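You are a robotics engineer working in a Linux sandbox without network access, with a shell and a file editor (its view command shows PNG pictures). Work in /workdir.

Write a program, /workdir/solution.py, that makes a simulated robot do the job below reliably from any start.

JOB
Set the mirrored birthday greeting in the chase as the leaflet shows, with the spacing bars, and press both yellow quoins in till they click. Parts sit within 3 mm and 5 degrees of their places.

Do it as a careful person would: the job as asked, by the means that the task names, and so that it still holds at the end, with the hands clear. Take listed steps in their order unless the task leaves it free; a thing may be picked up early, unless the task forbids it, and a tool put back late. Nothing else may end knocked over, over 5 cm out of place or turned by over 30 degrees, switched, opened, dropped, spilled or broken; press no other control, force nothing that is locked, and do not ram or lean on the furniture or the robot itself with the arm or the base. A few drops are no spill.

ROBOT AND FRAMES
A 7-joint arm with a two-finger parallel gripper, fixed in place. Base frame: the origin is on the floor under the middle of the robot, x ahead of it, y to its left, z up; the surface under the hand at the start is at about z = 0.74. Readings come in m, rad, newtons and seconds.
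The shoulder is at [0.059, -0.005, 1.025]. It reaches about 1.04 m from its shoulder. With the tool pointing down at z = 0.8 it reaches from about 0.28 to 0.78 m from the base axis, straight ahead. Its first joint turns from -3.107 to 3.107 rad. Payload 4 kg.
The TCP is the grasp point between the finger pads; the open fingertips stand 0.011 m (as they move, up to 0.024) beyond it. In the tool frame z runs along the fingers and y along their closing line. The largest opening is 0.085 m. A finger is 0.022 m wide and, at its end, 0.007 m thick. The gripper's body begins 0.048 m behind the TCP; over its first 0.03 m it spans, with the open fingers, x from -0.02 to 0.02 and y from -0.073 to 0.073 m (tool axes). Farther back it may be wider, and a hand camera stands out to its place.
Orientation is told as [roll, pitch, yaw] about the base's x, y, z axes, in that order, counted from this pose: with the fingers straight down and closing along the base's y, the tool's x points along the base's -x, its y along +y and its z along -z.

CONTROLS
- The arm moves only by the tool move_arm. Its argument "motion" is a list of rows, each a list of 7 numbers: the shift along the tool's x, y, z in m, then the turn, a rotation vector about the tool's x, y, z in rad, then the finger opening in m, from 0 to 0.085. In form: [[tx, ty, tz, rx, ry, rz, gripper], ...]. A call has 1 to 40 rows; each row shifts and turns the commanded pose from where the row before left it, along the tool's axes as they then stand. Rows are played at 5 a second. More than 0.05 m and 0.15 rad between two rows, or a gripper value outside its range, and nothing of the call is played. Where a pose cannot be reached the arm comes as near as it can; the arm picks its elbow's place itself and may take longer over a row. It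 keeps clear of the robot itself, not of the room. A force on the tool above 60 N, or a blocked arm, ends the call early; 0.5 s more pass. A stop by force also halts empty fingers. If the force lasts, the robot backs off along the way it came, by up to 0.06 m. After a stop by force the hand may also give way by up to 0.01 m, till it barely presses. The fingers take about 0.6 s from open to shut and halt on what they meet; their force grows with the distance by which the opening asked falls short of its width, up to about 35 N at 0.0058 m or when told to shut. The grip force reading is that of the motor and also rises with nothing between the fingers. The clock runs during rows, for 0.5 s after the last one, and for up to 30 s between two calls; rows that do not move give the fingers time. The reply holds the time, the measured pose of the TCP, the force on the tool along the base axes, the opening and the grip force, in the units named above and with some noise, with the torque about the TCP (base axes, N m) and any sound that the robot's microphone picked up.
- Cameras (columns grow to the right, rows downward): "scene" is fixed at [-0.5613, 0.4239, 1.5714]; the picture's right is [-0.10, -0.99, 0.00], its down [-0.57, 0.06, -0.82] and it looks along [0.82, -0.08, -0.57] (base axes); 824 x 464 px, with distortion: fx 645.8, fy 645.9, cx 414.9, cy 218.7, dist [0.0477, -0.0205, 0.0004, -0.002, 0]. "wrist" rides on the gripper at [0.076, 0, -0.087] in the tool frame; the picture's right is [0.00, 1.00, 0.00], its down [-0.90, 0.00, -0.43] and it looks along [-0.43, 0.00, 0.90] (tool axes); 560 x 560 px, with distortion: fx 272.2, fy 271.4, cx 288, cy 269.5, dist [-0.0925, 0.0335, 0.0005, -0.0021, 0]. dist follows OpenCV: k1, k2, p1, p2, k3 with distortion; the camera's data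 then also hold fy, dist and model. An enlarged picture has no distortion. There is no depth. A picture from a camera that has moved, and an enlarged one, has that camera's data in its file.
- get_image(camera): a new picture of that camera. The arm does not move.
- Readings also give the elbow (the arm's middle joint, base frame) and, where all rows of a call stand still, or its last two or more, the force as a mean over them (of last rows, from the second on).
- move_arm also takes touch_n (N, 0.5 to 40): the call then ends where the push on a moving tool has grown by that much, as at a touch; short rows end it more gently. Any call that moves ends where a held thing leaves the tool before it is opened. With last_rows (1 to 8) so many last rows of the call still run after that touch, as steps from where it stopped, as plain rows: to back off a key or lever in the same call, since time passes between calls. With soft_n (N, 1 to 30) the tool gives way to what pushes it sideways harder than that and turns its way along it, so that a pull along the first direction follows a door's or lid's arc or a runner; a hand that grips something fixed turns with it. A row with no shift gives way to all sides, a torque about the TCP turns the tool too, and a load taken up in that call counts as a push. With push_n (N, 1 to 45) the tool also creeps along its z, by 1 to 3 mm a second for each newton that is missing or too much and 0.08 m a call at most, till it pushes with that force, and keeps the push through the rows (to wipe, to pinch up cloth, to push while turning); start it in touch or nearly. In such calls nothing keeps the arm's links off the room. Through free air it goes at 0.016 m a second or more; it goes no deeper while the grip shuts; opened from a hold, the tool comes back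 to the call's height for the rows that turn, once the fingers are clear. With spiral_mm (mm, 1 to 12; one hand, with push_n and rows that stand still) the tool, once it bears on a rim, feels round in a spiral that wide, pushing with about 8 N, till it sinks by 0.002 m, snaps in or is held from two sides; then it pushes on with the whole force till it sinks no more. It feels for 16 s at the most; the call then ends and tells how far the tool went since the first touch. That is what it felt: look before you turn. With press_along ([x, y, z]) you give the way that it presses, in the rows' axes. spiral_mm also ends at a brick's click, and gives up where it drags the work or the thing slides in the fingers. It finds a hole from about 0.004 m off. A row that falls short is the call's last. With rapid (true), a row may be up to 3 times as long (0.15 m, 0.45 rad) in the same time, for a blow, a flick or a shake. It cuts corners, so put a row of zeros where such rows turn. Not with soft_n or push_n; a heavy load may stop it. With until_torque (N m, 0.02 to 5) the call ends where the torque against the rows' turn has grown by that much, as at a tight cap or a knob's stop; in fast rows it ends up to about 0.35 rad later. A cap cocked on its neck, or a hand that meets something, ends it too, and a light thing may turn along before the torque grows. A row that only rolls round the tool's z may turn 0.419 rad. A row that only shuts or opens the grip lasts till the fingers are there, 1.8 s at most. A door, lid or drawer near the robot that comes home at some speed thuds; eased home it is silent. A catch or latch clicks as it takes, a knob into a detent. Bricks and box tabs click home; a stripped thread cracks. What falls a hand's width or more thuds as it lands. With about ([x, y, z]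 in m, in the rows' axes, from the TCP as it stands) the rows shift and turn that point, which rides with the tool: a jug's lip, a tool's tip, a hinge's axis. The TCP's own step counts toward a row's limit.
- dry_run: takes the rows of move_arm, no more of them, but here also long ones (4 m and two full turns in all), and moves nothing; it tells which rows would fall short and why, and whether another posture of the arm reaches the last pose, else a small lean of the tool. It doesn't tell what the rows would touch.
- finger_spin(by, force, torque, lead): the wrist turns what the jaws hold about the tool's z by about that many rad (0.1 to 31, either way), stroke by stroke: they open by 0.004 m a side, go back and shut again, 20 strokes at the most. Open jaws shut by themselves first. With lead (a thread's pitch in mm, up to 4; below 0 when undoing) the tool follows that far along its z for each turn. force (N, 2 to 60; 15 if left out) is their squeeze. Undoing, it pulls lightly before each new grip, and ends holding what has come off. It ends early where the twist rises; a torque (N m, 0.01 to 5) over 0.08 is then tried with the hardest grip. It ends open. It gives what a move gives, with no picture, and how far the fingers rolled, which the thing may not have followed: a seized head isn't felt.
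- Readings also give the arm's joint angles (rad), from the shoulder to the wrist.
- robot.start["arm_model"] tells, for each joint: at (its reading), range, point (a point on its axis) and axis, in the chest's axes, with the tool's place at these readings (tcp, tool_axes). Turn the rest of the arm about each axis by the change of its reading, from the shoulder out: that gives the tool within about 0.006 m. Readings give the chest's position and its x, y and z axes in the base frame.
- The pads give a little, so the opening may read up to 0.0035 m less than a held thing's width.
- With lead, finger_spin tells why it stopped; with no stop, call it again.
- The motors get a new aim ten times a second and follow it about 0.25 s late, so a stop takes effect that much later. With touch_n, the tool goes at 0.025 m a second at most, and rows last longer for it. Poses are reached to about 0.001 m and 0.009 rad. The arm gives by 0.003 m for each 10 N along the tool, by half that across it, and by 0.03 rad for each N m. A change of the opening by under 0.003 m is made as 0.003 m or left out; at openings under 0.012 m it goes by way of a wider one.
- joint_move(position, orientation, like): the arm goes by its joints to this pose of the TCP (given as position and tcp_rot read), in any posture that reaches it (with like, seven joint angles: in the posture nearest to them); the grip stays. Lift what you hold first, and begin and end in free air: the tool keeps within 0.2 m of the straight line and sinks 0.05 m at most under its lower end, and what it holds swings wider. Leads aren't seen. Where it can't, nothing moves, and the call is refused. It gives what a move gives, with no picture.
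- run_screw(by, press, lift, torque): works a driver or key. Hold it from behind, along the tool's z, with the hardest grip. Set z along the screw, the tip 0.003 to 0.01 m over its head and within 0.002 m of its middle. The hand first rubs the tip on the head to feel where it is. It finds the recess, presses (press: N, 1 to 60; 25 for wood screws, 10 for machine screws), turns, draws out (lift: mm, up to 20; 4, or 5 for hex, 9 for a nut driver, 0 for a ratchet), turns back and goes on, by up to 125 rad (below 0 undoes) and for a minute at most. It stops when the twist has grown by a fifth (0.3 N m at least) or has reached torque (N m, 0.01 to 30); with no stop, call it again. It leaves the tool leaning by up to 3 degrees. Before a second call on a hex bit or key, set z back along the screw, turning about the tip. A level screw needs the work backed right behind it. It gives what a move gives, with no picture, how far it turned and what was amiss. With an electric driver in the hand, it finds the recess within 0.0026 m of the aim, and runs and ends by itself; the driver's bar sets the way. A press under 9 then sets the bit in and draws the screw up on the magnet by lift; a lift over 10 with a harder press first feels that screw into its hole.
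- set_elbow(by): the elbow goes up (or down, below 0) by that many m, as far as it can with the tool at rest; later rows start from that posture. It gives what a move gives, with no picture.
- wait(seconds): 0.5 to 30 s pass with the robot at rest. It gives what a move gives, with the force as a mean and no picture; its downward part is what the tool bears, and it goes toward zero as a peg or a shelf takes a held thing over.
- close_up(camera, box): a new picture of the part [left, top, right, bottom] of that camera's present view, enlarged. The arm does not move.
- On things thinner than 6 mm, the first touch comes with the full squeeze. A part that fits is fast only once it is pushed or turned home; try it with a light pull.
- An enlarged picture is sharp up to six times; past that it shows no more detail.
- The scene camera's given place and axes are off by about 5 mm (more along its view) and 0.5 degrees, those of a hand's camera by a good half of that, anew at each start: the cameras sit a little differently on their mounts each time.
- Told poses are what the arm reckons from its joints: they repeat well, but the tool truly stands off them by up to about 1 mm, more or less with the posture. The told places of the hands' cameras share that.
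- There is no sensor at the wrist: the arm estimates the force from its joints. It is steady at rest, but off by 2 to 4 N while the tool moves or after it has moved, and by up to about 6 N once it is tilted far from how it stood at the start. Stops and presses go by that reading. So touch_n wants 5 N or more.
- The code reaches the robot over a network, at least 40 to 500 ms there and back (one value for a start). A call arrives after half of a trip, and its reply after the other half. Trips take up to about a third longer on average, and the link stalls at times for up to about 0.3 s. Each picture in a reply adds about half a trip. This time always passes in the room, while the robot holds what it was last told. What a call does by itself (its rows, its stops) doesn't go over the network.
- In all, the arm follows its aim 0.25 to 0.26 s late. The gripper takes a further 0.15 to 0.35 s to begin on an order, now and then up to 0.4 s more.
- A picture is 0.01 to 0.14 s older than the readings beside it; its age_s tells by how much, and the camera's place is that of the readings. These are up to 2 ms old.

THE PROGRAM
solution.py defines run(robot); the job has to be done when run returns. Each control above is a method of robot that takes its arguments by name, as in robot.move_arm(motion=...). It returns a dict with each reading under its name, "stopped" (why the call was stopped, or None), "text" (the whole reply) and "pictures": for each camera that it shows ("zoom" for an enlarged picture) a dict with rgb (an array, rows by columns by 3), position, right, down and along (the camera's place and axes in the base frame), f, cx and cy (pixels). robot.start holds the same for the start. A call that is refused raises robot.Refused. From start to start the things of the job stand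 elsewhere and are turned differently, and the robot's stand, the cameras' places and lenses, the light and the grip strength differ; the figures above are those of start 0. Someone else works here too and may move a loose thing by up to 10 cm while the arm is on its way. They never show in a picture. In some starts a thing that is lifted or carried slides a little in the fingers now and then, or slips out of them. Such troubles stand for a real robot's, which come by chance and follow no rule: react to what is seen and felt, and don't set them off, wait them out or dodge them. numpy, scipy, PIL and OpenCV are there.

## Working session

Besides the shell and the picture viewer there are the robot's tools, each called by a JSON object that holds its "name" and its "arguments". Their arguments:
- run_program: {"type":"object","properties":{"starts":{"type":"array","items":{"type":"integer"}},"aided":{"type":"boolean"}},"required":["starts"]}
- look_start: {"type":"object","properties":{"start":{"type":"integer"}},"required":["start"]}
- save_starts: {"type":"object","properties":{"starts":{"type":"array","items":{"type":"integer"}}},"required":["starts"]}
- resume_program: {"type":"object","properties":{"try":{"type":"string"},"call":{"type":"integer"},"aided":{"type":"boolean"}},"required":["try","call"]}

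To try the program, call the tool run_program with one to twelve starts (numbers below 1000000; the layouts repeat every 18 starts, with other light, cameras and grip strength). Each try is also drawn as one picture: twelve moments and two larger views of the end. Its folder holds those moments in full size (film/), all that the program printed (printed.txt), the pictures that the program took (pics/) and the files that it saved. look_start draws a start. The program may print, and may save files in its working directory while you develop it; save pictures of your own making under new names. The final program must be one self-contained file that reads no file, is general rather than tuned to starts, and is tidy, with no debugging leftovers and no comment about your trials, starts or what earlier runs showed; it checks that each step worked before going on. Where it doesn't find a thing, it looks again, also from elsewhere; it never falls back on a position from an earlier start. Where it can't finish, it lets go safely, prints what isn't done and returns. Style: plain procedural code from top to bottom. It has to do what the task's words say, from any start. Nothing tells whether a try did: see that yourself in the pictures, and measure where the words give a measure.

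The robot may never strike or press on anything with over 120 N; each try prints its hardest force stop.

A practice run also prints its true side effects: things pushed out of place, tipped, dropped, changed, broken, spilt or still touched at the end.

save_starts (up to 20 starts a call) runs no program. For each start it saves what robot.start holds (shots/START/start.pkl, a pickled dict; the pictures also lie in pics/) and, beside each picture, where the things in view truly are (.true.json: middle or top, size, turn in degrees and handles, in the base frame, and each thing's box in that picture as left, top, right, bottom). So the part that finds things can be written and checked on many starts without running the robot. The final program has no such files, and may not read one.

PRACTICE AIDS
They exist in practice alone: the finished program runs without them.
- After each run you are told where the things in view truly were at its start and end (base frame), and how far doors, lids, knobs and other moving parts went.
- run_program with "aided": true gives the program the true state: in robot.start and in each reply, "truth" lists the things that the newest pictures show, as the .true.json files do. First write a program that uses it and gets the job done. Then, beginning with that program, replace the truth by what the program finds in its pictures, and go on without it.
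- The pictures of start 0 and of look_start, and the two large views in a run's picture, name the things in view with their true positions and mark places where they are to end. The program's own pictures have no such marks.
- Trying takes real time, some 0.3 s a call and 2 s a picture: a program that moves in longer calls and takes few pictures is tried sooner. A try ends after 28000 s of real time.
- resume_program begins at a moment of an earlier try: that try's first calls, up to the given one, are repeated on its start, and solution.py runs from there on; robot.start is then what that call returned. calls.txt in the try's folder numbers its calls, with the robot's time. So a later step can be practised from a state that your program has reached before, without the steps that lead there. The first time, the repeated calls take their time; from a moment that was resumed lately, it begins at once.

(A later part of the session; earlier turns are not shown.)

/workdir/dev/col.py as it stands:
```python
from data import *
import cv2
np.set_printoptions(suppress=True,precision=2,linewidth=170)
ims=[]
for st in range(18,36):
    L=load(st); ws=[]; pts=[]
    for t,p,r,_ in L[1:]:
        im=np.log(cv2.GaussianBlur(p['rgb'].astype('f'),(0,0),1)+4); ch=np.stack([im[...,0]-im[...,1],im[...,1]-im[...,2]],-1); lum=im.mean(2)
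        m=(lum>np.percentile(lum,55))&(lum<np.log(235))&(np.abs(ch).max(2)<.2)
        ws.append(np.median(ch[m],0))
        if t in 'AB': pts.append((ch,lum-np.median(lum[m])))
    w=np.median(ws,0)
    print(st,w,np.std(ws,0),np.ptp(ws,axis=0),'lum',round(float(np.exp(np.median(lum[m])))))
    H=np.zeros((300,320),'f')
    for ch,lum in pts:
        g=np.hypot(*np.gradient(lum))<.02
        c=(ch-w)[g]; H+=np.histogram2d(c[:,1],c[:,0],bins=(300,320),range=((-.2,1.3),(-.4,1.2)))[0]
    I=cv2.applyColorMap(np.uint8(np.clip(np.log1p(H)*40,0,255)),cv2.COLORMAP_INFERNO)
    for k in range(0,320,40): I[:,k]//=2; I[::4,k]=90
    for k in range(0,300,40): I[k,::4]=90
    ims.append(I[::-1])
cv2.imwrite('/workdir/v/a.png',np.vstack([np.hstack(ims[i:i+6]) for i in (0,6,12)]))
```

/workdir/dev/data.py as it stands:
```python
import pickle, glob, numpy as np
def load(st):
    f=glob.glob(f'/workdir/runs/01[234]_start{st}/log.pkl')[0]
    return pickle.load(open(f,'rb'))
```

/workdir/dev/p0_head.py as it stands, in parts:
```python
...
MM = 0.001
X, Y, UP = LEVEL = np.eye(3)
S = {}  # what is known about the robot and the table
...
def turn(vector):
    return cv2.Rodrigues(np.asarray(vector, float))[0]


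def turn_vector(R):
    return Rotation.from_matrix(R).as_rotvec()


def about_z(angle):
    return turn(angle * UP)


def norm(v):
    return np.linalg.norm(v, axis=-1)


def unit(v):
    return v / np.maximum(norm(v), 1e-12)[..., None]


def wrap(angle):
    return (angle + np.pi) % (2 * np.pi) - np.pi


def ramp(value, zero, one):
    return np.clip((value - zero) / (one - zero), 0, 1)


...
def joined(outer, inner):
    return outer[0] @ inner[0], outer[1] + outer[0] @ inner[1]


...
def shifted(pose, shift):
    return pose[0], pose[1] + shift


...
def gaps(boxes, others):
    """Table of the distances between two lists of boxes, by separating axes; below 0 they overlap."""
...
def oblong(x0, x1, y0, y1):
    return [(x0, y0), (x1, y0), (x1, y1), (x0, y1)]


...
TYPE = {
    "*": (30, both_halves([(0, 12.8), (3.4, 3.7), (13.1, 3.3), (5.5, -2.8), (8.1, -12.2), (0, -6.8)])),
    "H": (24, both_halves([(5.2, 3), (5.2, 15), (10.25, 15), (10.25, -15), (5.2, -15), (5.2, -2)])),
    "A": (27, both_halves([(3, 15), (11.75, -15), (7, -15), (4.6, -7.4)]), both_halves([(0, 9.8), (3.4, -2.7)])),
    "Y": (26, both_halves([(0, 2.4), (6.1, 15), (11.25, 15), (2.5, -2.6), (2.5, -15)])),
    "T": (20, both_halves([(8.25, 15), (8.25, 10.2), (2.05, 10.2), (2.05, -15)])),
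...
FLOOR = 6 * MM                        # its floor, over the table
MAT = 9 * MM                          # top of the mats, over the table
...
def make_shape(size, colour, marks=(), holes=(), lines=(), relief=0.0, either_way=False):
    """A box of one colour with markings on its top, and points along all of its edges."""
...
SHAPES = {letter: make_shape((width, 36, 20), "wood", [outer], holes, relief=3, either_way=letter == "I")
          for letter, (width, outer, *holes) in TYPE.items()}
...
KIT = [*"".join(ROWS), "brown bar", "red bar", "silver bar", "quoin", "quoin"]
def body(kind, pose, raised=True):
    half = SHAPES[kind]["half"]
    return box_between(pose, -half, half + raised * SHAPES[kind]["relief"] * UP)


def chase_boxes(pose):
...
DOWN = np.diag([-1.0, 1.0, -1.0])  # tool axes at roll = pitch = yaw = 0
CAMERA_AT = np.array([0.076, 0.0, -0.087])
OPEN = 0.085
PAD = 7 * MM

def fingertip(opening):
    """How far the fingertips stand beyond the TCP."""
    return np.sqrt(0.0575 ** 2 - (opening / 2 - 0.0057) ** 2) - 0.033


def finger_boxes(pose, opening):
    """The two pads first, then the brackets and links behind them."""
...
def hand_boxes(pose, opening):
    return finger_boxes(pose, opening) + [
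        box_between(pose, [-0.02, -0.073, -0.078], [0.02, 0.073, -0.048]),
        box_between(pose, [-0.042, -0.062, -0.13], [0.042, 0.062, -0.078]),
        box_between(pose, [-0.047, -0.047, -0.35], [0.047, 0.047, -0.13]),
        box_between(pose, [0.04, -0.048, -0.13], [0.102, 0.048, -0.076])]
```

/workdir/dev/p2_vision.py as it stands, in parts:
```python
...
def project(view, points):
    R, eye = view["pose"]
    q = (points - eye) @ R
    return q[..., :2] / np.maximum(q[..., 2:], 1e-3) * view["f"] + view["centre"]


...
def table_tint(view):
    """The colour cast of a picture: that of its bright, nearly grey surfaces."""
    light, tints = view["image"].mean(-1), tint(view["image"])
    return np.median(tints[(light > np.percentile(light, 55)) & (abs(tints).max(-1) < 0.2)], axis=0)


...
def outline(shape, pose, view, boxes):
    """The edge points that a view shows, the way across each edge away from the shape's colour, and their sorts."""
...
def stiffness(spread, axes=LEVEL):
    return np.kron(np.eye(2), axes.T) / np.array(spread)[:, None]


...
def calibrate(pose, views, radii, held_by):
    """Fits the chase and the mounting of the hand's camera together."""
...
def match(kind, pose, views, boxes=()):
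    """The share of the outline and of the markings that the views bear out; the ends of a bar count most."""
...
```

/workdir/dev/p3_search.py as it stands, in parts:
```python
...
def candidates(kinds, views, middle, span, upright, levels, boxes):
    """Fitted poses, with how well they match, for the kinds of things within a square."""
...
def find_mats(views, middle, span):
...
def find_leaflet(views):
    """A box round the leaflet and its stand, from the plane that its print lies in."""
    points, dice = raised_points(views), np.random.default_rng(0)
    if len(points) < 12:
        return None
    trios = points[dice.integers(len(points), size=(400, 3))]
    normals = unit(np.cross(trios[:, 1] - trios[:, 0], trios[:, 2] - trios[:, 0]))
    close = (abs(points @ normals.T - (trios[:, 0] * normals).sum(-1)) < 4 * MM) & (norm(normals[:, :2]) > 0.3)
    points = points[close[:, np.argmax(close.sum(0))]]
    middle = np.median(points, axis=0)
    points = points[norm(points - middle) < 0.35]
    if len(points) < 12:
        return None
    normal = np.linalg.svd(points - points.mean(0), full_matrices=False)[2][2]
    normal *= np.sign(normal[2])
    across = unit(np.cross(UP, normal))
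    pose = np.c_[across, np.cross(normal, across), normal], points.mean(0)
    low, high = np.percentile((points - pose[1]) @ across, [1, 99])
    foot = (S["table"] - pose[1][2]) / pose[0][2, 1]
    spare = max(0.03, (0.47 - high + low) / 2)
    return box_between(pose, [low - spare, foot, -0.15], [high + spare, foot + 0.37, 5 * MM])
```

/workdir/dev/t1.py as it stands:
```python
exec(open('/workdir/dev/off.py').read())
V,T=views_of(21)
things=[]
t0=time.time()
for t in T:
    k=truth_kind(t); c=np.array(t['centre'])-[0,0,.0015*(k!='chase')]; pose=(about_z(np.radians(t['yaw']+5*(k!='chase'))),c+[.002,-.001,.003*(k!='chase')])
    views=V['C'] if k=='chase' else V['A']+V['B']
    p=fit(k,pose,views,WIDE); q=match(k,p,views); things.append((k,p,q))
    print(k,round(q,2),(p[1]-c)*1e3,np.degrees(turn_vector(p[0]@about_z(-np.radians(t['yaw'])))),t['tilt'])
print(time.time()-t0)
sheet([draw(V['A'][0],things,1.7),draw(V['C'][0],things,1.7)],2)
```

```bash
cd /workdir/dev; mkdir -p old; mv p1_motion.py t_base.py t_collect.py t_exp1.py t_exp2.py t_survey.py base.py m1.py m2.py m3.py meas.py gl* he* ortho0.py col.py sc.py t1.py old/; cat > p4_arm.py <<'EOF'


# ---------------------------------------------------------------- moving the arm

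SHOULDER = np.array([0.06, 0.0, 1.025])
UPPER_ARM, FOREARM, HAND = 0.4208, 0.3143, 0.3095
CLEAR = 0.05  # the hand and its load travel this far over the table


def call(control, **arguments):
    reply = S["reply"] = getattr(S["robot"], control)(**arguments)
    S["tool"] = tool_pose(reply)
    return reply


def tool_pose(reply):
    return Rotation.from_euler("xyz", reply["tcp_rot"]).as_matrix() @ DOWN, np.array(reply["position"], float)


def tool_axes(heading, lean=(0, 0, 0)):
    return turn(lean) @ about_z(heading) @ DOWN


def heading_of(R):
    q = Rotation.from_matrix(R @ DOWN).as_quat()
    return wrap(2 * np.arctan2(q[2], q[3]))


def lean_of(R):
    return turn_vector(R @ DOWN @ about_z(-heading_of(R)))


def outward(point):
    return unit((point - SHOULDER) * [1, 1, 0])


def bearing(point):
    return np.arctan2(*outward(point)[1::-1])


def wrist_turn(pose, slack=0.0):
    """The angle of the last joint at a pose of the tool, with the elbow up; None if the pose is out of reach."""
    wrist = pose[1] - HAND * pose[0][:, 2] - SHOULDER
    distance, toward = norm(wrist), unit(wrist)
    if distance > 0.727 - slack or norm(wrist[:2]) < 0.22 + slack or distance < 0.3 + slack:
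        return None
    along = (UPPER_ARM ** 2 - FOREARM ** 2 + distance ** 2) / (2 * distance)
    forearm = unit(wrist - along * toward - np.sqrt(UPPER_ARM ** 2 - along ** 2) * unit(UP - toward[2] * toward))
    hinge = np.cross(forearm, pose[0][:, 2])
    if not -0.33 + 5 * slack < forearm @ pose[0][:, 2] < 0.96 - 2 * slack or hinge @ np.cross(UP, toward) < 0:
        return None
    return np.arctan2(hinge @ pose[0][:, 0], -hinge @ pose[0][:, 1])


def awkwardness(pose):
    """A cost that grows as the last joint nears its stop; None if the pose is out of reach."""
    angle = wrist_turn(pose, 0.008)
    return None if angle is None else 0.03 * abs(angle) + 0.4 * ramp(abs(angle), 2.6, 3.1)


def line(start, end, step=0.033, laps=0):
    """Poses at most a row apart, after the start and up to the end; laps adds full turns about the vertical."""
    heading, leans = heading_of(start[0]), (lean_of(start[0]), lean_of(end[0]))
    swing = wrap(heading_of(end[0]) - heading) + 2 * np.pi * laps
    count = np.ceil(max(1, norm(end[1] - start[1]) / step, (abs(swing) + norm(leans[1] - leans[0])) / 0.14))
    return [(tool_axes(heading + t * swing, leans[0] + t * (leans[1] - leans[0])), start[1] + t * (end[1] - start[1]))
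            for t in np.arange(1, count + 1) / count]


def play(poses, rest=0, **options):
    """Runs the tool through poses.  False if it was stopped or fell short."""
    poses = list(poses) + [poses[-1]] * rest
    for first in range(0, len(poses), 40):
        batch = poses[first:first + 40]
        rows = [[*map(float, (q - p) @ R), *map(float, turn_vector(R.T @ Q)), float(S["opening"])]
                for (R, p), (Q, q) in zip([poses[first - 1] if first else S["tool"]] + batch, batch)]
        if call("move_arm", motion=rows, **options)["stopped"] or not is_at(batch[-1], 0.01, 0.05):
            return False
    return True


def is_at(pose, distance, angle):
    return norm(S["tool"][1] - pose[1]) < distance and norm(turn_vector(S["tool"][0].T @ pose[0])) < angle


def move(pose, step=0.033, **options):
    return play(line(S["tool"], pose, step), **options)


def trim(pose):
    """Works off the small error that is left after a move through free air."""
    for _ in range(3):
        if is_at(pose, 0.2 * MM, 0.0025) or not move(pose):
            break
    return is_at(pose, 1.5 * MM, 0.02)


def set_fingers(opening):
    S["opening"] = np.clip(opening, 0, OPEN)
    play([S["tool"]], rest=2)
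    return S["reply"]["width"]


def moving_boxes(pose):
    held = S["held"]
    if held:
        return hand_boxes(pose, held["width"]) + [body(held["kind"], joined(pose, held["pose"]))]
    return hand_boxes(pose, S["opening"])


def lifted(pose):
    """The pose, raised till the hand and its load pass over everything that lies on the table."""
    lowest = min(centre[2] - abs(R[2]) @ half for R, centre, half in moving_boxes(pose))
    return shifted(pose, max(0.0, S["table"] + CLEAR - lowest) * UP)


def is_passable(pose, slack=0.0):
    return wrist_turn(pose, slack) is not None and (
        not S["tall"] or gaps(moving_boxes(pose), S["tall"]).min() > 4 * MM + slack)


def best_line(start, end, last_joint):
    """The line between two poses that keeps the last joint best within its range, and that joint's final angle."""
    options = []
    for laps in (0, -1, 1):
        poses = line(start, end, laps=laps)
        angles = [wrist_turn(pose) for pose in poses]
        track = np.unwrap([last_joint] + [angle for angle in angles if angle is not None])
        options.append((max(abs(track[-1]) - 3.05, 0) + 0.05 * abs(track[-1] - track[0]), poses, track[-1]))
    return min(options, key=lambda option: option[0])[1:]


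def route(goal):
    """Poses that lead up from the tool, across to the goal past the leaflet, and down to it; None if there are none."""
    start, end = lifted(S["tool"]), lifted(goal)
    for pull in (0.0, 0.06, 0.14, 0.24):
        corners = [shifted(pose, -pull * outward(pose[1]) * ramp(norm((pose[1] - SHOULDER)[:2]), 0.25, 0.5))
                   for pose in (start, end)]
        if pull == 0.24:
            corners = [(tool_axes(heading_of(R)), SHOULDER + 0.45 * outward(p) + 0.05 * UP) for R, p in (start, end)]
        across, last_joint = [start], S["reply"]["joint angles"][6]
        for corner in corners * bool(pull) + [end]:
            poses, last_joint = best_line(across[-1], corner, last_joint)
            across += [lifted(pose) for pose in poses]
        if all(is_passable(pose) for pose in across[1:-1]):
            return line(S["tool"], start, 0.015) + across + line(end, goal, 0.02)
    return None


def travel(goal, rest=0):
    poses = route(goal)
    if poses is None or not play(poses, rest):
        return False
    if abs(S["reply"]["joint angles"][2]) > 0.2:
        call("set_elbow", by=0.3)
    return True
EOF
cat > p5_look.py <<'EOF'


# ---------------------------------------------------------------- looking round

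SURE, PLAUSIBLE = 0.6, 0.25


def snap(points):
    """An enlarged picture from the hand's camera that frames the points."""
    lens = S["lens"]
    local = (np.array(points) - S["tool"][1]) @ S["tool"][0] - CAMERA_AT
    matrix = np.array([[lens["f"], 0, lens["cx"]], [0, lens["f"], lens["cy"]], [0, 0, 1]])
    pixels = cv2.projectPoints(local @ CAMERA_AXES, np.zeros(3), np.zeros(3), matrix, lens.get("dist"))[0][:, 0]
    size = min(lens["rgb"].shape[:2])
    pixels = np.clip(pixels, 0, size)
    half = max(size / 12, np.ptp(pixels, axis=0).max() / 2)
    middle = np.clip((pixels.min(0) + pixels.max(0)) / 2, half, size - half)
    reply = S["robot"].close_up(camera="wrist", box=[int(round(edge)) for edge in (*middle - half, *middle + half)])
    return view_of(reply["pictures"]["zoom"], finger_boxes(S["tool"], S["reply"]["width"]))


def viewpoint(target, distance, heading, side, ahead=0.12, lean=0.0):
    """A pose of the tool whose camera has the target in view, from one side; it leans as far as reach asks for."""
    axis = np.cross(outward(target), UP)
    for more in sorted(np.arange(-0.5, 0.85, 0.1), key=abs):
        for flip in (1, -1):
            R = tool_axes(heading + np.pi * (flip < 0), (lean + more) * axis)
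            pose = R, target - R @ (distance * np.array([-ahead, flip * side, 1]) + CAMERA_AT)
            if is_passable(pose, 0.01) and lifted(pose)[1][2] < pose[1][2] + 0.01:
                return lifted(pose)
    return None


def look(target, span, distance, stations):
    """Pictures of a square round the target, one from each station: the heading and offsets of a viewpoint."""
    views, S["opening"] = [], OPEN
    for station in stations:
        pose = viewpoint(target, distance, *station)
        if pose and travel(pose, rest=2):
            views.append(snap([target + sign * axis * span / 2 for axis in pose[0].T[:2] for sign in (-1, 1)]))
    return views


def pair(heading, side):
    return [(heading, -side), (heading, side)]


def overview():
    """Finds the mats, the leaflet and, roughly, the chase in a sweep of wide pictures."""
    views = []
    for reach in (0.62, 0.5):
        for angle in np.linspace(-1.0, 1.45, 8)[::1 - 2 * bool(views)]:
            target = SHOULDER * X + reach * about_z(angle)[0] * [1, -1, 0] + S["table"] * UP
            views += look(target, 1.2, 0.48, [(angle + np.pi, 0.0, 0.0, 0.4)])
        S["white"] = np.median([table_tint(view) for view in views], axis=0)
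        leaflet, S["mats"] = find_leaflet(views), find_mats(views, 0.4 * X + 0.1 * Y, 1.9)
        S["tall"] = [leaflet] if leaflet else []
        if leaflet and len(S["mats"]) == 2:
            return views
    return views if S["mats"] else []


def find_chase(views, middle, span):
    found = candidates(["chase"], views, middle, span, True, [S["table"]], [])
    if not found or found[0]["match"] < 0.2:
        return False
    R, centre = found[0]["pose"]
    S["chase"] = about_z(np.arctan2(R[1, 0], R[0, 0])), centre * [1, 1, 0] + (S["table"] + SHAPES["chase"]["half"][2]) * UP
    return True


def gauge():
    """Sets the camera's mounting right by the empty chase, and takes the height of the table by touch."""
    middle, base = S["chase"][1], bearing(S["chase"][1])
    views = look(middle, 0.28, 0.27, pair(base - 1.2, 0.4) + [(base + np.pi, 0.0, 0.12, 0.5)] + pair(base + 1.2, 0.4))
    if len(views) < 3:
        return False
    S["chase"] = calibrate(S["chase"], views, (10, 8, 6, 5, 4, 3, 2, 1.4, 1, 1), stiffness([0.02] * 3 + [1e-4, 1e-4, 1]))
    if match("chase", S["chase"], views) < 0.5:
        return False
    heading = work_heading()
    for spin in (np.pi, 0):
        views += look(S["chase"][1], 0.26, 0.17, pair(heading + spin, 0.3))
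    S["opening"] = 0.03
    floor = S["chase"][1] + (FLOOR - SHAPES["chase"]["half"][2]) * UP
    touching = tool_axes(heading), floor + fingertip(S["opening"]) * UP
    if not travel(shifted(touching, 0.012 * UP)):
        return False
    resting = call("wait", seconds=0.5)["ft_force"][2]
    if move(shifted(touching, -0.012 * UP), MM, touch_n=6):
        return False
    pressing = call("wait", seconds=0.5)["ft_force"][2]
    S["table"] = S["tool"][1][2] - fingertip(S["reply"]["width"]) - FLOOR + 0 * (pressing - resting)
    move(shifted(touching, 0.02 * UP))
    centre = S["chase"][1] * [1, 1, 0] + (S["table"] + SHAPES["chase"]["half"][2]) * UP
    S["chase"] = calibrate((S["chase"][0], centre), views, (3, 2, 1.4, 1, 1, 0.7, 0.7), LYING)
    S["mats"] = [(R, centre * [1, 1, 0] + (S["table"] + MAT / 2) * UP, half) for R, centre, half in S["mats"]]
    return match("chase", S["chase"], views) > 0.5


def work_heading():
    """The heading of the tool along the rows that suits the arm and keeps the camera off the leaflet."""
    R, centre = S["chase"]
    options = []
    for heading in np.arctan2(R[1, 0], R[0, 0]) + np.array([0, np.pi]):
        poses = [(tool_axes(heading), centre + R @ [*corner, 0.025]) for corner in oblong(-0.09, 0.09, -0.05, 0.05)]
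        costs = [awkwardness(pose) if is_passable(pose, 0.008) else 2 for pose in poses]
        options.append((sum(costs), heading))
    return min(options)[1]
EOF
python3 - <<'EOF'
import re
s=open('/workdir/dev/p0_head.py').read()
s=s.replace('''CAMERA_AT = np.array([0.076, 0.0, -0.087])
''','''CAMERA_AT = np.array([0.076, 0.0, -0.087])
CAMERA_AXES = np.array([[0, -0.903, -0.43], [1, 0, 0], [0, -0.43, 0.903]])  # right, down and along, as columns
''')
open('/workdir/dev/p0_head.py','w').write(s)
s=open('/workdir/dev/p3_search.py').read()
s=s.replace('foot + 0.37','foot + 0.33')
open('/workdir/dev/p3_search.py','w').write(s)
EOF
cat > dbg.py <<'EOF'


import pickle, time
np.set_printoptions(suppress=True, precision=2, linewidth=200)
LOG = []
_view_of, _call = view_of, call
def view_of(picture, hand=()):
    view = _view_of(picture, hand)
    view["id"] = len(LOG)
    LOG.append(dict({k: v for k, v in picture.items() if k != 'rgb'}, rgb=cv2.imencode('.png', picture['rgb'])[1], hand=view['hand'], tool=S['tool'], width=S['reply']['width'], j=S['reply']['joint angles'], tag=S.get('tag')))
    return view
TRACE = open('trace.txt', 'w')
NCALL = [0]
def trace(*a):
    print(*a, file=TRACE, flush=True)
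def call(control, **arguments):
    r = _call(control, **arguments)
    trace('   ', control, len(arguments.get('motion', [])), {k: v for k, v in arguments.items() if k != 'motion'}, 't', r['time_s'], 'p', S['tool'][1] * 1e3, 'F', r['ft_force'], 'w', r['width'], 'j3', r['joint angles'][2], 'j7', r['joint angles'][6], r['stopped'] or '', r.get('heard') or '')
    return r
def dump(extra=None):
    pickle.dump(dict(views=LOG, S={k: v for k, v in S.items() if k not in ('robot', 'reply', 'lens')}, extra=extra), open('log.pkl', 'wb'))
EOF
cat > j_collect.py <<'EOF'
def run(robot):
    S.update(robot=robot, reply=robot.start, tool=tool_pose(robot.start), opening=OPEN, held=None, tall=[], table=0.74,
             mount=(LEVEL, np.zeros(3)), lens=robot.start["pictures"]["wrist"])
    T = robot.start.get('truth'); ex = dict(truth=T)
    try:
        first = SHOULDER + 0.42 * about_z(-1.0)[:, 0] + 0.1 * UP
        call("joint_move", position=list(map(float, first)), orientation=[0.0, 0.0, np.pi - 1.0], like=[-1.0, 0.2, 0, 1.5, 0, 1.4, 0])
        S['tag'] = 'M'
        views = overview()
        ok = find_chase(views, np.mean([m[1] for m in S['mats']], axis=0), 0.55)
        print('mats', len(S['mats']), 'leaflet', len(S['tall']), 'chase', ok, (S['chase'][1] - T[0]['centre']) * 1e3)
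        S['tag'] = 'C'
        ok = gauge()
        print('gauge', ok, (S['chase'][1] - T[0]['centre']) * 1e3, S['mount'][1] * 1e3, turn_vector(S['mount'][0]) * 1e3, S['table'])
        places = []
        for k, mat in enumerate(S['mats']):
            S['tag'] = 'AB'[k]
            b = bearing(mat[1])
            views = look(mat[1], 0.54, 0.48, pair(b - np.pi / 2, 0.3) + pair(b + np.pi, 0.3)[::-1])
            C = []
            for upright in (True, False):
                C += candidates(KIT, views, mat[1], 0.54, upright, [S['table'], S['table'] + MAT], chase_boxes(S['chase']))
            mine = []
            for c in sorted(C, key=lambda c: -c['match']):
                if c['match'] > 0.4 and gaps([body(c['kind'], c['pose'])], chase_boxes(S['chase']) + S['tall'] + [body(t['kind'], t['pose']) for t in places + mine]).min() > -0.003:
                    mine.append(c)
            for c in mine:
                S['tag'] = 'P%d' % len(places); places.append(c)
                span = 0.14 if c['kind'] in TYPE or c['kind'] == 'quoin' else 0.25
                h = b + np.pi + np.random.uniform(-1.2, 1.2)
                look(c['pose'][1], span, 0.19 if span < 0.2 else 0.26, pair(h, 0.42))
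                if c['kind'] in TYPE and c['pose'][0][2, 2] < 0.95:
                    S['tag'] += 'x'
                    look(c['pose'][1], span, 0.17, pair(h + np.pi / 2, 0.7))
        ex['places'] = places
        print(len(places), 'places')
    finally:
        dump(ex)
EOF
cat > mk.sh <<'EOF'
#!/bin/bash
cd /workdir/dev
cat $(ls p[0-9]_*.py) "$@" > /workdir/solution.py && python3 -m py_compile /workdir/solution.py && wc -l /workdir/solution.py
EOF
chmod +x mk.sh; ./mk.sh dbg.py j_collect.py
```

```text
896 /workdir/solution.py
```

{"name": "run_program", "arguments": {"starts": [28], "aided": true}}

```text
start 28: the program ran to its end; ended at 449 s after 201 calls; force stops 0; side effects: none; picture: runs/015_start28/film.png
truly, at the start (base frame, m): steel chase middle [0.528, -0.039, 0.75], turned -92.0 degrees; star block middle [0.343, -0.384, 0.757], turned 155.0 degrees; letter h block middle [0.335, 0.349, 0.752], turned -142.0 degrees; letter a block middle [0.336, 0.269, 0.752], turned -55.0 degrees; letter p block middle [0.574, 0.274, 0.761], turned -164.0 degrees; letter p block middle [0.397, -0.459, 0.75], turned -96.0 degrees; letter y block middle [0.402, 0.223, 0.761], turned -93.0 degrees; star block middle [0.574, 0.219, 0.761], turned -178.0 degrees; letter b block middle [0.568, 0.136, 0.761], turned -67.0 degrees; letter i block middle [0.469, 0.276, 0.761], turned -176.0 degrees; letter r block middle [0.313, -0.457, 0.752], turned -166.0 degrees; letter t block middle [0.415, 0.324, 0.761], turned -48.0 degrees; letter h block middle [0.556, 0.365, 0.761], turned 72.0 degrees; letter d block middle [0.331, -0.232, 0.752], turned -162.0 degrees; letter a block middle [0.402, 0.163, 0.761], turned -89.0 degrees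; letter y block middle [0.502, 0.225, 0.761], turned -63.0 degrees
truly, at the end (base frame, m): steel chase middle [0.528, -0.039, 0.75], turned -92.0 degrees; star block middle [0.343, -0.384, 0.757], turned 155.0 degrees; letter h block middle [0.335, 0.349, 0.752], turned -142.0 degrees; letter a block middle [0.336, 0.269, 0.752], turned -55.0 degrees; letter p block middle [0.574, 0.274, 0.761], turned -164.0 degrees; letter p block middle [0.397, -0.459, 0.75], turned -96.0 degrees; letter y block middle [0.402, 0.223, 0.761], turned -93.0 degrees; star block middle [0.574, 0.219, 0.761], turned -178.0 degrees; letter b block middle [0.568, 0.136, 0.761], turned -67.0 degrees; letter i block middle [0.469, 0.276, 0.761], turned -176.0 degrees; letter r block middle [0.313, -0.457, 0.752], turned -166.0 degrees; letter t block middle [0.415, 0.324, 0.761], turned -48.0 degrees; letter h block middle [0.556, 0.365, 0.761], turned 72.0 degrees; letter d block middle [0.331, -0.232, 0.752], turned -162.0 degrees; letter a block middle [0.402, 0.163, 0.761], turned -89.0 degrees; letter y block middle [0.502, 0.225, 0.761], turned -63.0 degrees
mats 2 leaflet 1 chase True [ 1.64 -4.02  0.  ]
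gauge True [ 0.23 -1.19  0.16] [-2.73  0.65  4.98] [ 0.95 -1.47 -0.62] 0.7401652884029539
21 places
```

```bash
cd /workdir; ls -la runs/015_start28; head -70 runs/015_start28/trace.txt | cut -c1-190
```

```text
total 28084
drwxr-xr-x  4 agent agent     4096 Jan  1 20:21 .
drwxr-xr-x 33 agent agent     4096 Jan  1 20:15 ..
-rw-r--r--  1 agent agent     4105 Jan  1  1970 calls.txt
drwxr-xr-x  2 agent agent     4096 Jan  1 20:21 film
-rw-r--r--  1 agent agent  1295852 Jan  1  1970 film.png
-rw-r--r--  1 agent agent 27368912 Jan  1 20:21 log.pkl
drwxr-xr-x  2 agent agent     4096 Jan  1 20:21 pics
-rw-r--r--  1 agent agent      148 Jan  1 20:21 printed.txt
-rw-r--r--  1 agent agent    41571 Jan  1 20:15 solution.py
-rw-r--r--  1 agent agent    13267 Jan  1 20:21 trace.txt
    joint_move 0 {'position': [0.2869269684646187, -0.3534178136193165, 1.125], 'orientation': [0.0, 0.0, 2.141592653589793], 'like': [-1.0, 0.2, 0, 1.5, 0, 1.4, 0]} t 7.8 p [ 286.7 -353.4 1
    move_arm 8 {} t 10.3 p [ 275.  -334.  1072.8] F [0.2, 0.4, -0.3] w 0.0853 j3 0.131 j7 -0.009  
    move_arm 10 {} t 13.6 p [ 375.2 -240.5 1072.6] F [0.1, -0.2, -0.9] w 0.0853 j3 -0.028 j7 0.009  
    move_arm 10 {} t 16.9 p [ 438.9 -117.1 1071.7] F [0.9, -1.0, -0.4] w 0.0853 j3 -0.187 j7 0.04  
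    move_arm 10 {} t 20.2 p [ 457.2   19.7 1072.6] F [0.9, 0.4, -1.3] w 0.0853 j3 -0.353 j7 0.033  
    set_elbow 0 {'by': 0.3} t 21.3 p [ 457.3   19.6 1072.7] F [0.8, 0.4, -1.3] w 0.0853 j3 -0.353 j7 0.031  
    move_arm 10 {} t 24.6 p [ 425.7  154.4 1072.9] F [0.7, 0.9, -0.6] w 0.0853 j3 -0.51 j7 0.058  
    set_elbow 0 {'by': 0.3} t 25.7 p [ 425.7  154.4 1073. ] F [0.8, 0.9, -0.6] w 0.0853 j3 -0.51 j7 0.058  
    move_arm 10 {} t 29.0 p [ 349.2  270.5 1072.7] F [-0.7, -1.0, -0.3] w 0.0853 j3 -0.768 j7 0.112  
    set_elbow 0 {'by': 0.3} t 30.1 p [ 349.2  270.4 1072.7] F [-0.8, -1.1, -0.3] w 0.0853 j3 -0.768 j7 0.112  
    move_arm 10 {} t 33.4 p [ 240.2  353.4 1072.3] F [-0.1, 1.3, -1.6] w 0.0853 j3 -0.927 j7 0.143  
    set_elbow 0 {'by': 0.3} t 34.5 p [ 240.2  353.4 1072.3] F [0.0, 1.4, -1.6] w 0.0853 j3 -0.927 j7 0.143  
    move_arm 10 {} t 37.7 p [ 107.8  394.3 1071.9] F [0.5, 1.2, 0.7] w 0.0853 j3 -1.094 j7 0.157  
    set_elbow 0 {'by': 0.3} t 38.8 p [ 107.9  394.3 1072. ] F [0.4, 1.2, 0.7] w 0.0853 j3 -1.094 j7 0.157  
    move_arm 27 {} t 48.5 p [644.6 -55.5 932. ] F [0.1, 0.6, -0.8] w 0.0853 j3 -0.26 j7 1.827  
    set_elbow 0 {'by': 0.3} t 49.5 p [644.5 -55.5 932.1] F [0.0, 0.6, -0.8] w 0.0853 j3 -0.26 j7 1.827  
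    move_arm 12 {} t 53.3 p [ 438.2 -114.8  932.9] F [0.0, 0.9, 0.5] w 0.0853 j3 -0.309 j7 2.019  
    set_elbow 0 {'by': 0.3} t 54.4 p [ 438.2 -114.9  932.8] F [-0.1, 0.9, 0.5] w 0.0853 j3 -0.309 j7 2.019  
    move_arm 17 {} t 59.0 p [498.2 -39.9 935.5] F [-0.1, -0.9, -0.6] w 0.0853 j3 -0.576 j7 2.766  
    set_elbow 0 {'by': 0.3} t 60.1 p [498.3 -40.  935.4] F [-0.1, -0.9, -0.6] w 0.0853 j3 -0.576 j7 2.766  
    move_arm 40 {} t 69.5 p [454.3  40.2 934. ] F [0.7, 0.2, -0.5] w 0.0853 j3 0.48 j7 -1.681  
    move_arm 5 {} t 71.3 p [452.5  44.  933.9] F [-0.6, 1.0, -0.4] w 0.0853 j3 0.532 j7 -1.913  
    set_elbow 0 {'by': 0.3} t 72.4 p [452.5  44.  933.9] F [-0.5, 0.9, -0.4] w 0.0853 j3 0.532 j7 -1.913  
    move_arm 12 {} t 76.1 p [645.1 -52.  932.6] F [0.3, 1.1, -0.2] w 0.0853 j3 0.497 j7 -1.719  
    set_elbow 0 {'by': 0.3} t 77.6 p [645.  -51.9 932.6] F [0.3, -0.5, -1.9] w 0.0853 j3 0.326 j7 -1.796  
    move_arm 31 {} t 85.2 p [577.9 -97.3 833. ] F [-0.2, 0.5, -0.8] w 0.0853 j3 -0.553 j7 1.351  
    set_elbow 0 {'by': 0.3} t 86.8 p [578.1 -97.3 833. ] F [0.3, -0.1, -0.9] w 0.0853 j3 -0.302 j7 1.52  
    move_arm 9 {} t 89.9 p [475.6 -94.9 832.1] F [0.8, 0.4, -0.6] w 0.0853 j3 -0.319 j7 1.518  
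    set_elbow 0 {'by': 0.3} t 91.6 p [475.8 -94.6 832.3] F [-0.2, -0.4, -0.3] w 0.0853 j3 0.007 j7 1.772  
    move_arm 28 {} t 98.5 p [478.8  16.8 832.7] F [0.9, -0.2, -1.6] w 0.0853 j3 0.888 j7 -0.963  
    set_elbow 0 {'by': 0.3} t 100.7 p [478.9  16.7 832.9] F [-0.2, 0.1, -0.3] w 0.0853 j3 0.241 j7 -1.445  
    move_arm 9 {} t 103.8 p [581.1  13.8 832.2] F [-0.1, 0.2, -1.2] w 0.0853 j3 0.25 j7 -1.454  
    set_elbow 0 {'by': 0.3} t 104.9 p [581.   13.8 832.4] F [-0.1, 0.3, -1.1] w 0.0853 j3 0.25 j7 -1.454  
    move_arm 7 {} t 108.2 p [527.5 -40.4 781. ] F [-0.1, -1.1, -1.0] w 0.0301 j3 0.227 j7 -1.309  
    set_elbow 0 {'by': 0.3} t 109.3 p [527.6 -40.3 781.4] F [-0.2, -1.1, -1.2] w 0.0301 j3 0.227 j7 -1.311  
    wait 0 {'seconds': 0.5} t 110.6 p [527.6 -40.3 781.3] F [-0.1, -1.0, -1.1] w 0.0301 j3 0.227 j7 -1.311  
    move_arm 24 {'touch_n': 6} t 114.6 p [528.  -40.9 769.9] F [-0.5, 0.8, -1.2] w 0.0301 j3 0.216 j7 -1.293 stopped in row 16: the force on the tool changed by as much as was asked; the com
    wait 0 {'seconds': 0.5} t 115.9 p [528.2 -40.9 769.9] F [-0.5, 0.8, -1.2] w 0.0301 j3 0.216 j7 -1.293  
    move_arm 1 {} t 116.9 p [527.9 -39.8 789.2] F [0.7, 0.8, -1.5] w 0.0301 j3 0.232 j7 -1.309  
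    move_arm 25 {} t 122.8 p [ 521.7 -371.  1158.7] F [1.0, -0.2, -1.0] w 0.0853 j3 -0.244 j7 1.539  
    set_elbow 0 {'by': 0.3} t 123.9 p [ 521.7 -370.9 1158.9] F [1.0, -0.2, -1.0] w 0.0853 j3 -0.244 j7 1.539  
    move_arm 12 {} t 127.6 p [ 357.1 -247.2 1136.6] F [-0.2, 0.1, -1.2] w 0.0853 j3 -0.258 j7 1.569  
    set_elbow 0 {'by': 0.3} t 128.7 p [ 357.2 -247.3 1136.6] F [-0.2, 0.0, -1.2] w 0.0853 j3 -0.258 j7 1.569  
    move_arm 17 {} t 133.4 p [ 554.  -193.4 1137.5] F [-0.1, 0.2, -1.4] w 0.0853 j3 -0.066 j7 -0.298  
    move_arm 14 {} t 137.5 p [ 380.  -423.  1137.8] F [1.0, 0.9, -0.3] w 0.0853 j3 0.0 j7 0.281  
    move_arm 13 {} t 171.3 p [ 516.3 -356.6  929.4] F [0.1, 0.3, -1.0] w 0.0853 j3 -0.059 j7 0.113  
    move_arm 12 {} t 175.1 p [ 624.1 -166.8  927.8] F [0.0, 0.8, -1.7] w 0.0853 j3 -0.051 j7 -0.26  
    move_arm 20 {} t 180.3 p [ 314.4 -507.   854.4] F [0.9, -0.1, -1.5] w 0.0853 j3 -0.065 j7 0.606  
    move_arm 10 {} t 183.6 p [ 386.4 -363.1  853.8] F [-0.2, 0.0, -1.2] w 0.0853 j3 -0.063 j7 0.339  
    move_arm 17 {} t 188.3 p [ 478.4 -561.7  832.5] F [0.5, 0.4, 0.2] w 0.0853 j3 -0.396 j7 1.927  
    set_elbow 0 {'by': 0.3} t 189.8 p [ 478.4 -562.1  832.5] F [-0.1, 0.2, -1.6] w 0.0853 j3 -0.244 j7 1.969  
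    move_arm 13 {} t 193.7 p [ 265.7 -453.7  833.9] F [0.2, 0.5, -1.0] w 0.0853 j3 -0.26 j7 2.07  
    set_elbow 0 {'by': 0.3} t 194.8 p [ 265.7 -453.7  833.8] F [0.3, 0.5, -1.1] w 0.0853 j3 -0.26 j7 2.07  
    move_arm 12 {} t 198.5 p [ 422.1 -471.5  860. ] F [0.2, 1.0, -1.2] w 0.0853 j3 -0.028 j7 1.155  
    move_arm 10 {} t 201.8 p [ 382.5 -316.8  860.1] F [-0.3, 0.3, -1.2] w 0.0853 j3 -0.038 j7 1.002  
    move_arm 13 {} t 205.7 p [ 238.3 -252.6  855.3] F [0.4, 0.2, -0.2] w 0.0853 j3 0.246 j7 0.33  
    set_elbow 0 {'by': 0.3} t 206.8 p [ 238.3 -252.6  855.2] F [0.5, 0.2, -0.2] w 0.0853 j3 0.246 j7 0.332  
    move_arm 10 {} t 210.0 p [ 348.7 -137.4  854.3] F [0.7, 1.2, -1.6] w 0.0853 j3 0.199 j7 -0.201  
    move_arm 17 {} t 214.7 p [ 379.1 -354.9  834.4] F [-0.8, -0.5, -0.8] w 0.0853 j3 -0.215 j7 1.48  
    set_elbow 0 {'by': 0.3} t 215.8 p [ 379.2 -354.9  834.5] F [-0.9, -0.4, -0.8] w 0.0853 j3 -0.215 j7 1.478  
    move_arm 29 {} t 222.9 p [ 291.7 -114.4  845.2] F [-0.1, -0.5, -0.6] w 0.0853 j3 0.661 j7 -1.426  
    set_elbow 0 {'by': 0.3} t 224.6 p [ 291.7 -114.5  845.3] F [-0.9, 1.0, -0.9] w 0.0853 j3 0.391 j7 -1.59  
    move_arm 23 {} t 230.4 p [ 420.2 -347.4  928.5] F [1.3, -0.9, -1.7] w 0.0853 j3 -0.129 j7 0.651  
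    move_arm 12 {} t 234.1 p [ 432.7 -130.5  929.6] F [0.0, 0.1, -0.7] w 0.0853 j3 -0.183 j7 0.208  
    move_arm 15 {} t 238.4 p [ 247.6 -376.8  859.2] F [0.1, -1.1, -0.6] w 0.0853 j3 0.138 j7 0.131  
    move_arm 10 {} t 241.7 p [ 388.7 -299.6  857.8] F [0.6, -0.2, -2.2] w 0.0853 j3 0.136 j7 -0.236  
    move_arm 17 {} t 246.3 p [ 351.  -516.4  839.1] F [-0.7, 0.8, -0.2] w 0.0853 j3 -0.284 j7 1.396  
    set_elbow 0 {'by': 0.3} t 247.8 p [ 351.1 -516.4  839.6] F [-0.1, -0.1, -0.9] w 0.0853 j3 -0.129 j7 1.485  
    move_arm 13 {} t 251.6 p [ 238.1 -306.7  838. ] F [-0.7, -0.1, -1.0] w 0.0853 j3 -0.154 j7 1.429  
    move_arm 12 {} t 255.3 p [ 246.7 -526.6  852.1] F [0.2, 0.5, -0.8] w 0.0853 j3 0.045 j7 1.073  
```

```bash
cd /workdir/dev; cat > off.py <<'EOF'
import sys,time,json,glob,pickle,os
sys.path.insert(0,'/workdir/dev')
from data import load
for f in sorted(glob.glob('/workdir/dev/p[0-9]_*.py')): exec(compile(open(f).read(),f,'exec'))
np.set_printoptions(suppress=True,precision=2,linewidth=170)
def views_of(st):
    L=load(st); S['mount']=(LEVEL,np.zeros(3)); V={}
    for t,p,r,_ in L[1:]:
        pose=(Rotation.from_euler('xyz',r['tcp_rot']).as_matrix()@DOWN,np.array(r['position']))
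        V.setdefault(t,[]).append(view_of(p,finger_boxes(pose,r['width'])))
    S['white']=table_tint(V['A'][0]); S['table']=0.74
    return V,L[0][3]
def open_run(name):
    global RUN
    RUN=pickle.load(open(glob.glob(f'/workdir/runs/{name}*/log.pkl')[0],'rb')); S.update(RUN['S']); return RUN
def V_(i):
    p=RUN['views'][i]; v=view_of(dict(p,rgb=cv2.imdecode(p['rgb'],1)),p['hand']); v['tool']=p['tool']; return v
def tagged(*tags): return [V_(i) for i,p in enumerate(RUN['views']) if p['tag'] in tags]
def draw(view,things,scale=1.0,text=True,boxes=()):
    im=cv2.resize(np.uint8(view['image'][...,::-1]),None,fx=scale,fy=scale,interpolation=cv2.INTER_CUBIC if scale>=1 else cv2.INTER_AREA)
    for t in things:
        kind,pose,*q=(t['kind'],t['pose'],t['match']) if isinstance(t,dict) else t
        P,_,s=outline(SHAPES[kind],pose,view,list(boxes))
        for u,k in zip((project(view,P)+.5)*scale-.5,s): cv2.circle(im,(int(u[0]*16),int(u[1]*16)),11,[(255,0,255),(255,255,0),(0,255,0)][k],-1,cv2.LINE_AA,4)
        u=project(view,pose[1])*scale
        if text and len(P): cv2.putText(im,kind[:3]+(' %.2f'%q[0] if q else ''),(int(u[0])-20,int(u[1])-22),0,.45,(0,0,255),1,cv2.LINE_AA)
    return im
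def sheet(ims,cols,name='/workdir/v/a.png'):
    ims=list(ims)
    while len(ims)%cols: ims.append(ims[0]*0)
    cv2.imwrite(name,np.vstack([np.hstack(ims[i:i+cols]) for i in range(0,len(ims),cols)]))
def truth_kind(t):
    n=t['name'].split()
    return '*' if n[0]=='star' else n[1].upper() if n[0]=='letter' else 'chase' if n[1]=='chase' else 'quoin' if n[1]=='quoin' else n[0]+' bar'
EOF
cat > t7.py <<'EOF'
exec(open('/workdir/dev/off.py').read())
open_run('015'); P=RUN['extra']['places']; ims=[]
for i,c in enumerate(P):
    vs=tagged(f'P{i}'); 
    pose=fit(c['kind'],c['pose'],vs,WIDE+FINE); m=match(c['kind'],pose,vs)
    print(i,c['kind'],round(c['match'],2),round(m,2),(pose[1]-c['pose'][1])*1e3,round(pose[1][2]*1e3,1),pose[0][2])
    im=draw(vs[0],[(c['kind'],pose,m)]); 
    if 'bar' not in c['kind']:
        u=project(vs[0],pose[1]); im=cv2.getRectSubPix(im,(270,270),(float(u[0]),float(u[1])))
    ims.append(cv2.resize(im,(270,270)))
sheet(ims,7)
EOF
python3 t7.py
```

```text
0 brown bar 0.85 0.79 [-0.7  -0.32 -0.7 ] 755.0 [-0.08 -0.1  -0.99]
1 P 0.81 0.86 [-0.69 -0.45  1.65] 751.6 [ 0.01  0.01 -1.  ]
2 quoin 0.81 0.87 [-1.04 -0.84  0.29] 757.8 [ 0.01  0.01 -1.  ]
3 Y 0.78 0.75 [-0.13 -0.61  1.7 ] 753.2 [ 1.   -0.01 -0.04]
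4 red bar 0.77 0.86 [-1.   -0.54  0.23] 756.1 [ 0.02  0.   -1.  ]
5 * 0.71 0.79 [-0.76 -0.53  1.  ] 756.4 [-0.44  0.01  0.9 ]
6 R 0.68 0.78 [-1.16 -0.41  1.49] 751.5 [ 0. -0.  1.]
7 quoin 0.66 0.7 [-0.65 -0.35  0.88] 748.8 [ 0.    0.01 -1.  ]
8 silver bar 0.62 0.49 [-0.07 -0.45  0.19] 756.1 [-0.   -0.08 -1.  ]
9 P 0.87 0.9 [-0.2  -0.69 -0.  ] 760.3 [-0.  0.  1.]
10 T 0.86 0.89 [ 0.01 -0.72  0.46] 760.3 [0. 0. 1.]
11 * 0.85 0.92 [-0.08 -0.91  0.47] 760.7 [ 0.01 -0.   -1.  ]
12 Y 0.84 0.87 [-0.05 -0.53  0.27] 760.3 [0. 0. 1.]
13 Y 0.83 0.9 [-0.14 -0.64  0.6 ] 760.2 [-0.  0.  1.]
14 I 0.81 0.9 [-0.16 -0.53  0.64] 760.6 [-0.01  0.    1.  ]
15 H 0.79 0.88 [-0.36 -0.89  0.38] 760.6 [ 0.01 -0.    1.  ]
16 A 0.78 0.86 [-0.17 -0.51  0.25] 759.8 [0.01 0.   1.  ]
17 A 0.74 0.85 [-0.13 -0.62  1.33] 751.6 [0. 0. 1.]
18 B 0.71 0.79 [ 0.01 -0.6   0.79] 760.5 [ 0. -0.  1.]
19 H 0.71 0.81 [-0.38 -0.4   1.03] 751.5 [-0.01 -0.    1.  ]
20 P 0.42 0.17 [ 1.13 -0.53  4.84] 755.7 [0.24 0.12 0.96]
```

View /workdir/v/a.png

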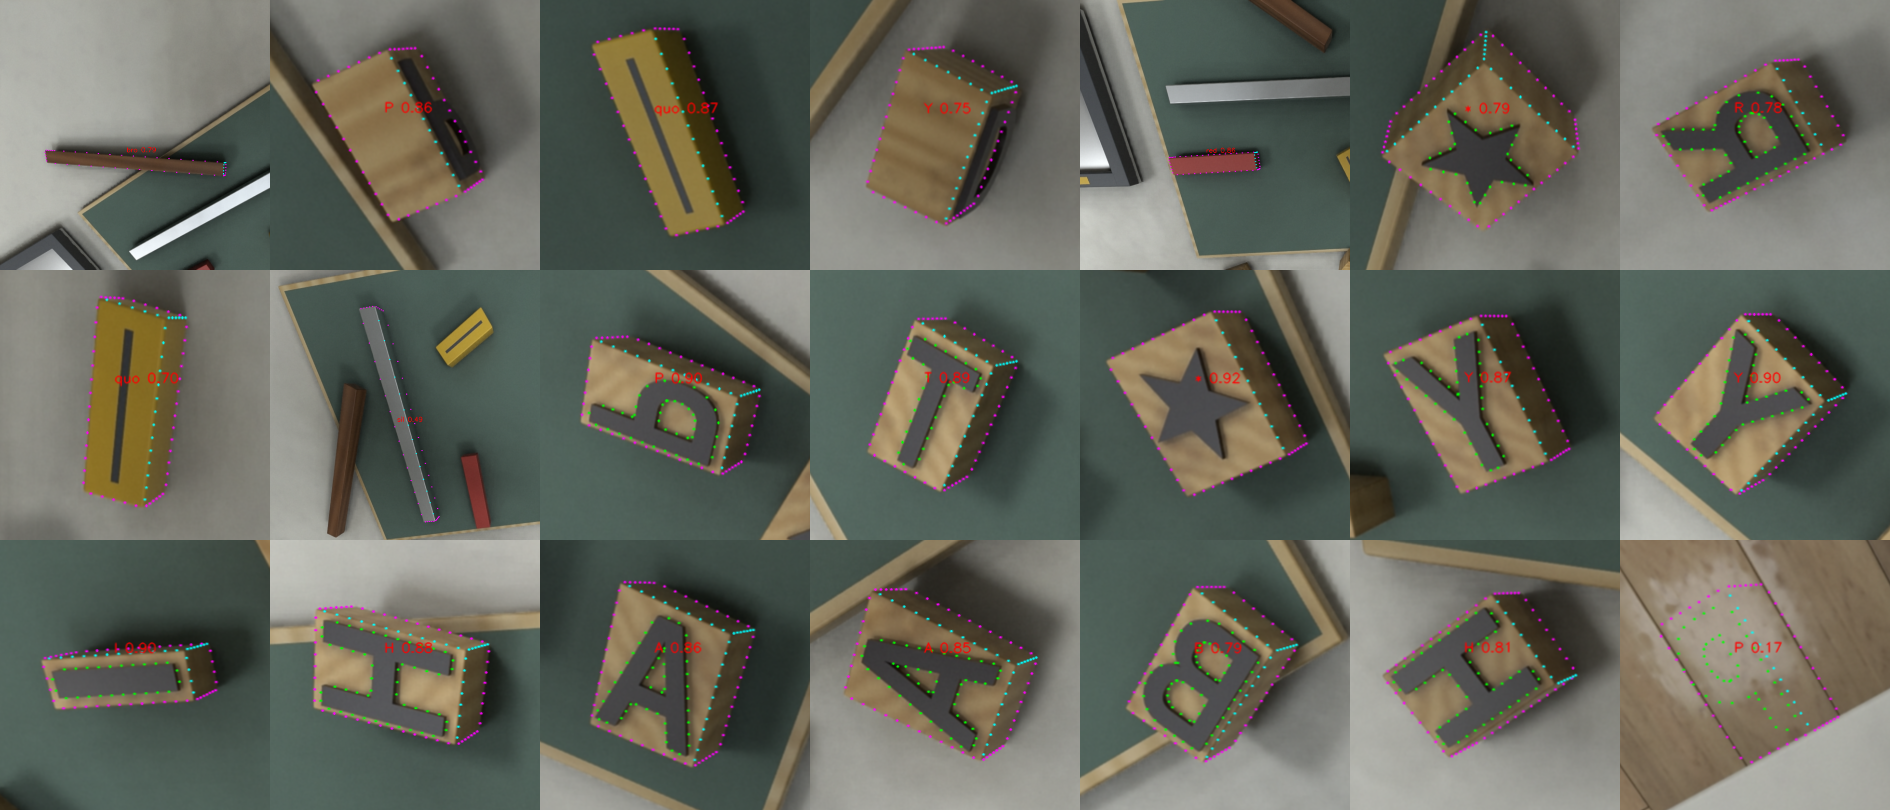

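```bash
cd /workdir/dev; cat > t8.py <<'EOF'
exec(open('/workdir/dev/off.py').read())
open_run('015'); P=RUN['extra']['places']
print(RUN['extra']['truth'][2]); print(RUN['extra']['truth'][0])
idx=[6,9,10,12,13,14,15,16,17,18,19]
V={i:tagged(f'P{i}') for i in idx}
for L,Hh,rel,dw in ((36,20,3,0),(36,21,3,0),(36,21,2.5,0),(36,21,2,0),(36,22,2,0),(36,20,4,0),(36,21.5,2.5,0),(36,21,3.5,0),(35.6,21,3,-.4),(36.4,21,3,.4)):
    ms=[];zs=[]
    for i in idx:
        k=P[i]['kind']; w,outer,*holes=TYPE[k]
        SHAPES[k]=make_shape((w+dw,L,Hh),'wood',[outer],holes,relief=rel,either_way=k=='I')
        pose=fit(k,P[i]['pose'],V[i],WIDE+FINE); ms.append(match(k,pose,V[i])); z=pose[1][2]*1e3-Hh/2; zs.append(z-(749 if z>745 else 740))
    print(L,Hh,rel,dw,np.mean(ms).round(3),np.mean(zs).round(2),np.std(zs).round(2))
EOF
python3 t8.py
```

```text
{'name': 'letter h block', 'centre': [0.335, 0.349, 0.752], 'size': [0.024, 0.036, 0.023], 'yaw': -142.0, 'tilt': 0, 'foot_top_z': [0.74, 0.763]}
{'name': 'steel chase', 'centre': [0.528, -0.039, 0.75], 'size': [0.225, 0.143, 0.02], 'yaw': -92.0, 'tilt': 0, 'foot_top_z': [0.74, 0.76]}
36 20 3 0 0.857 1.37 0.23
36 21 3 0 0.855 0.52 0.24
36 21 2.5 0 0.867 0.62 0.24
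36 21 2 0 0.866 0.78 0.25
36 22 2 0 0.853 -0.13 0.23
36 20 4 0 0.806 1.3 0.24
36 21.5 2.5 0 0.862 0.16 0.23
36 21 3.5 0 0.833 0.5 0.24
35.6 21 3 -0.4 0.844 0.55 0.27
36.4 21 3 0.4 0.795 0.29 0.21
```

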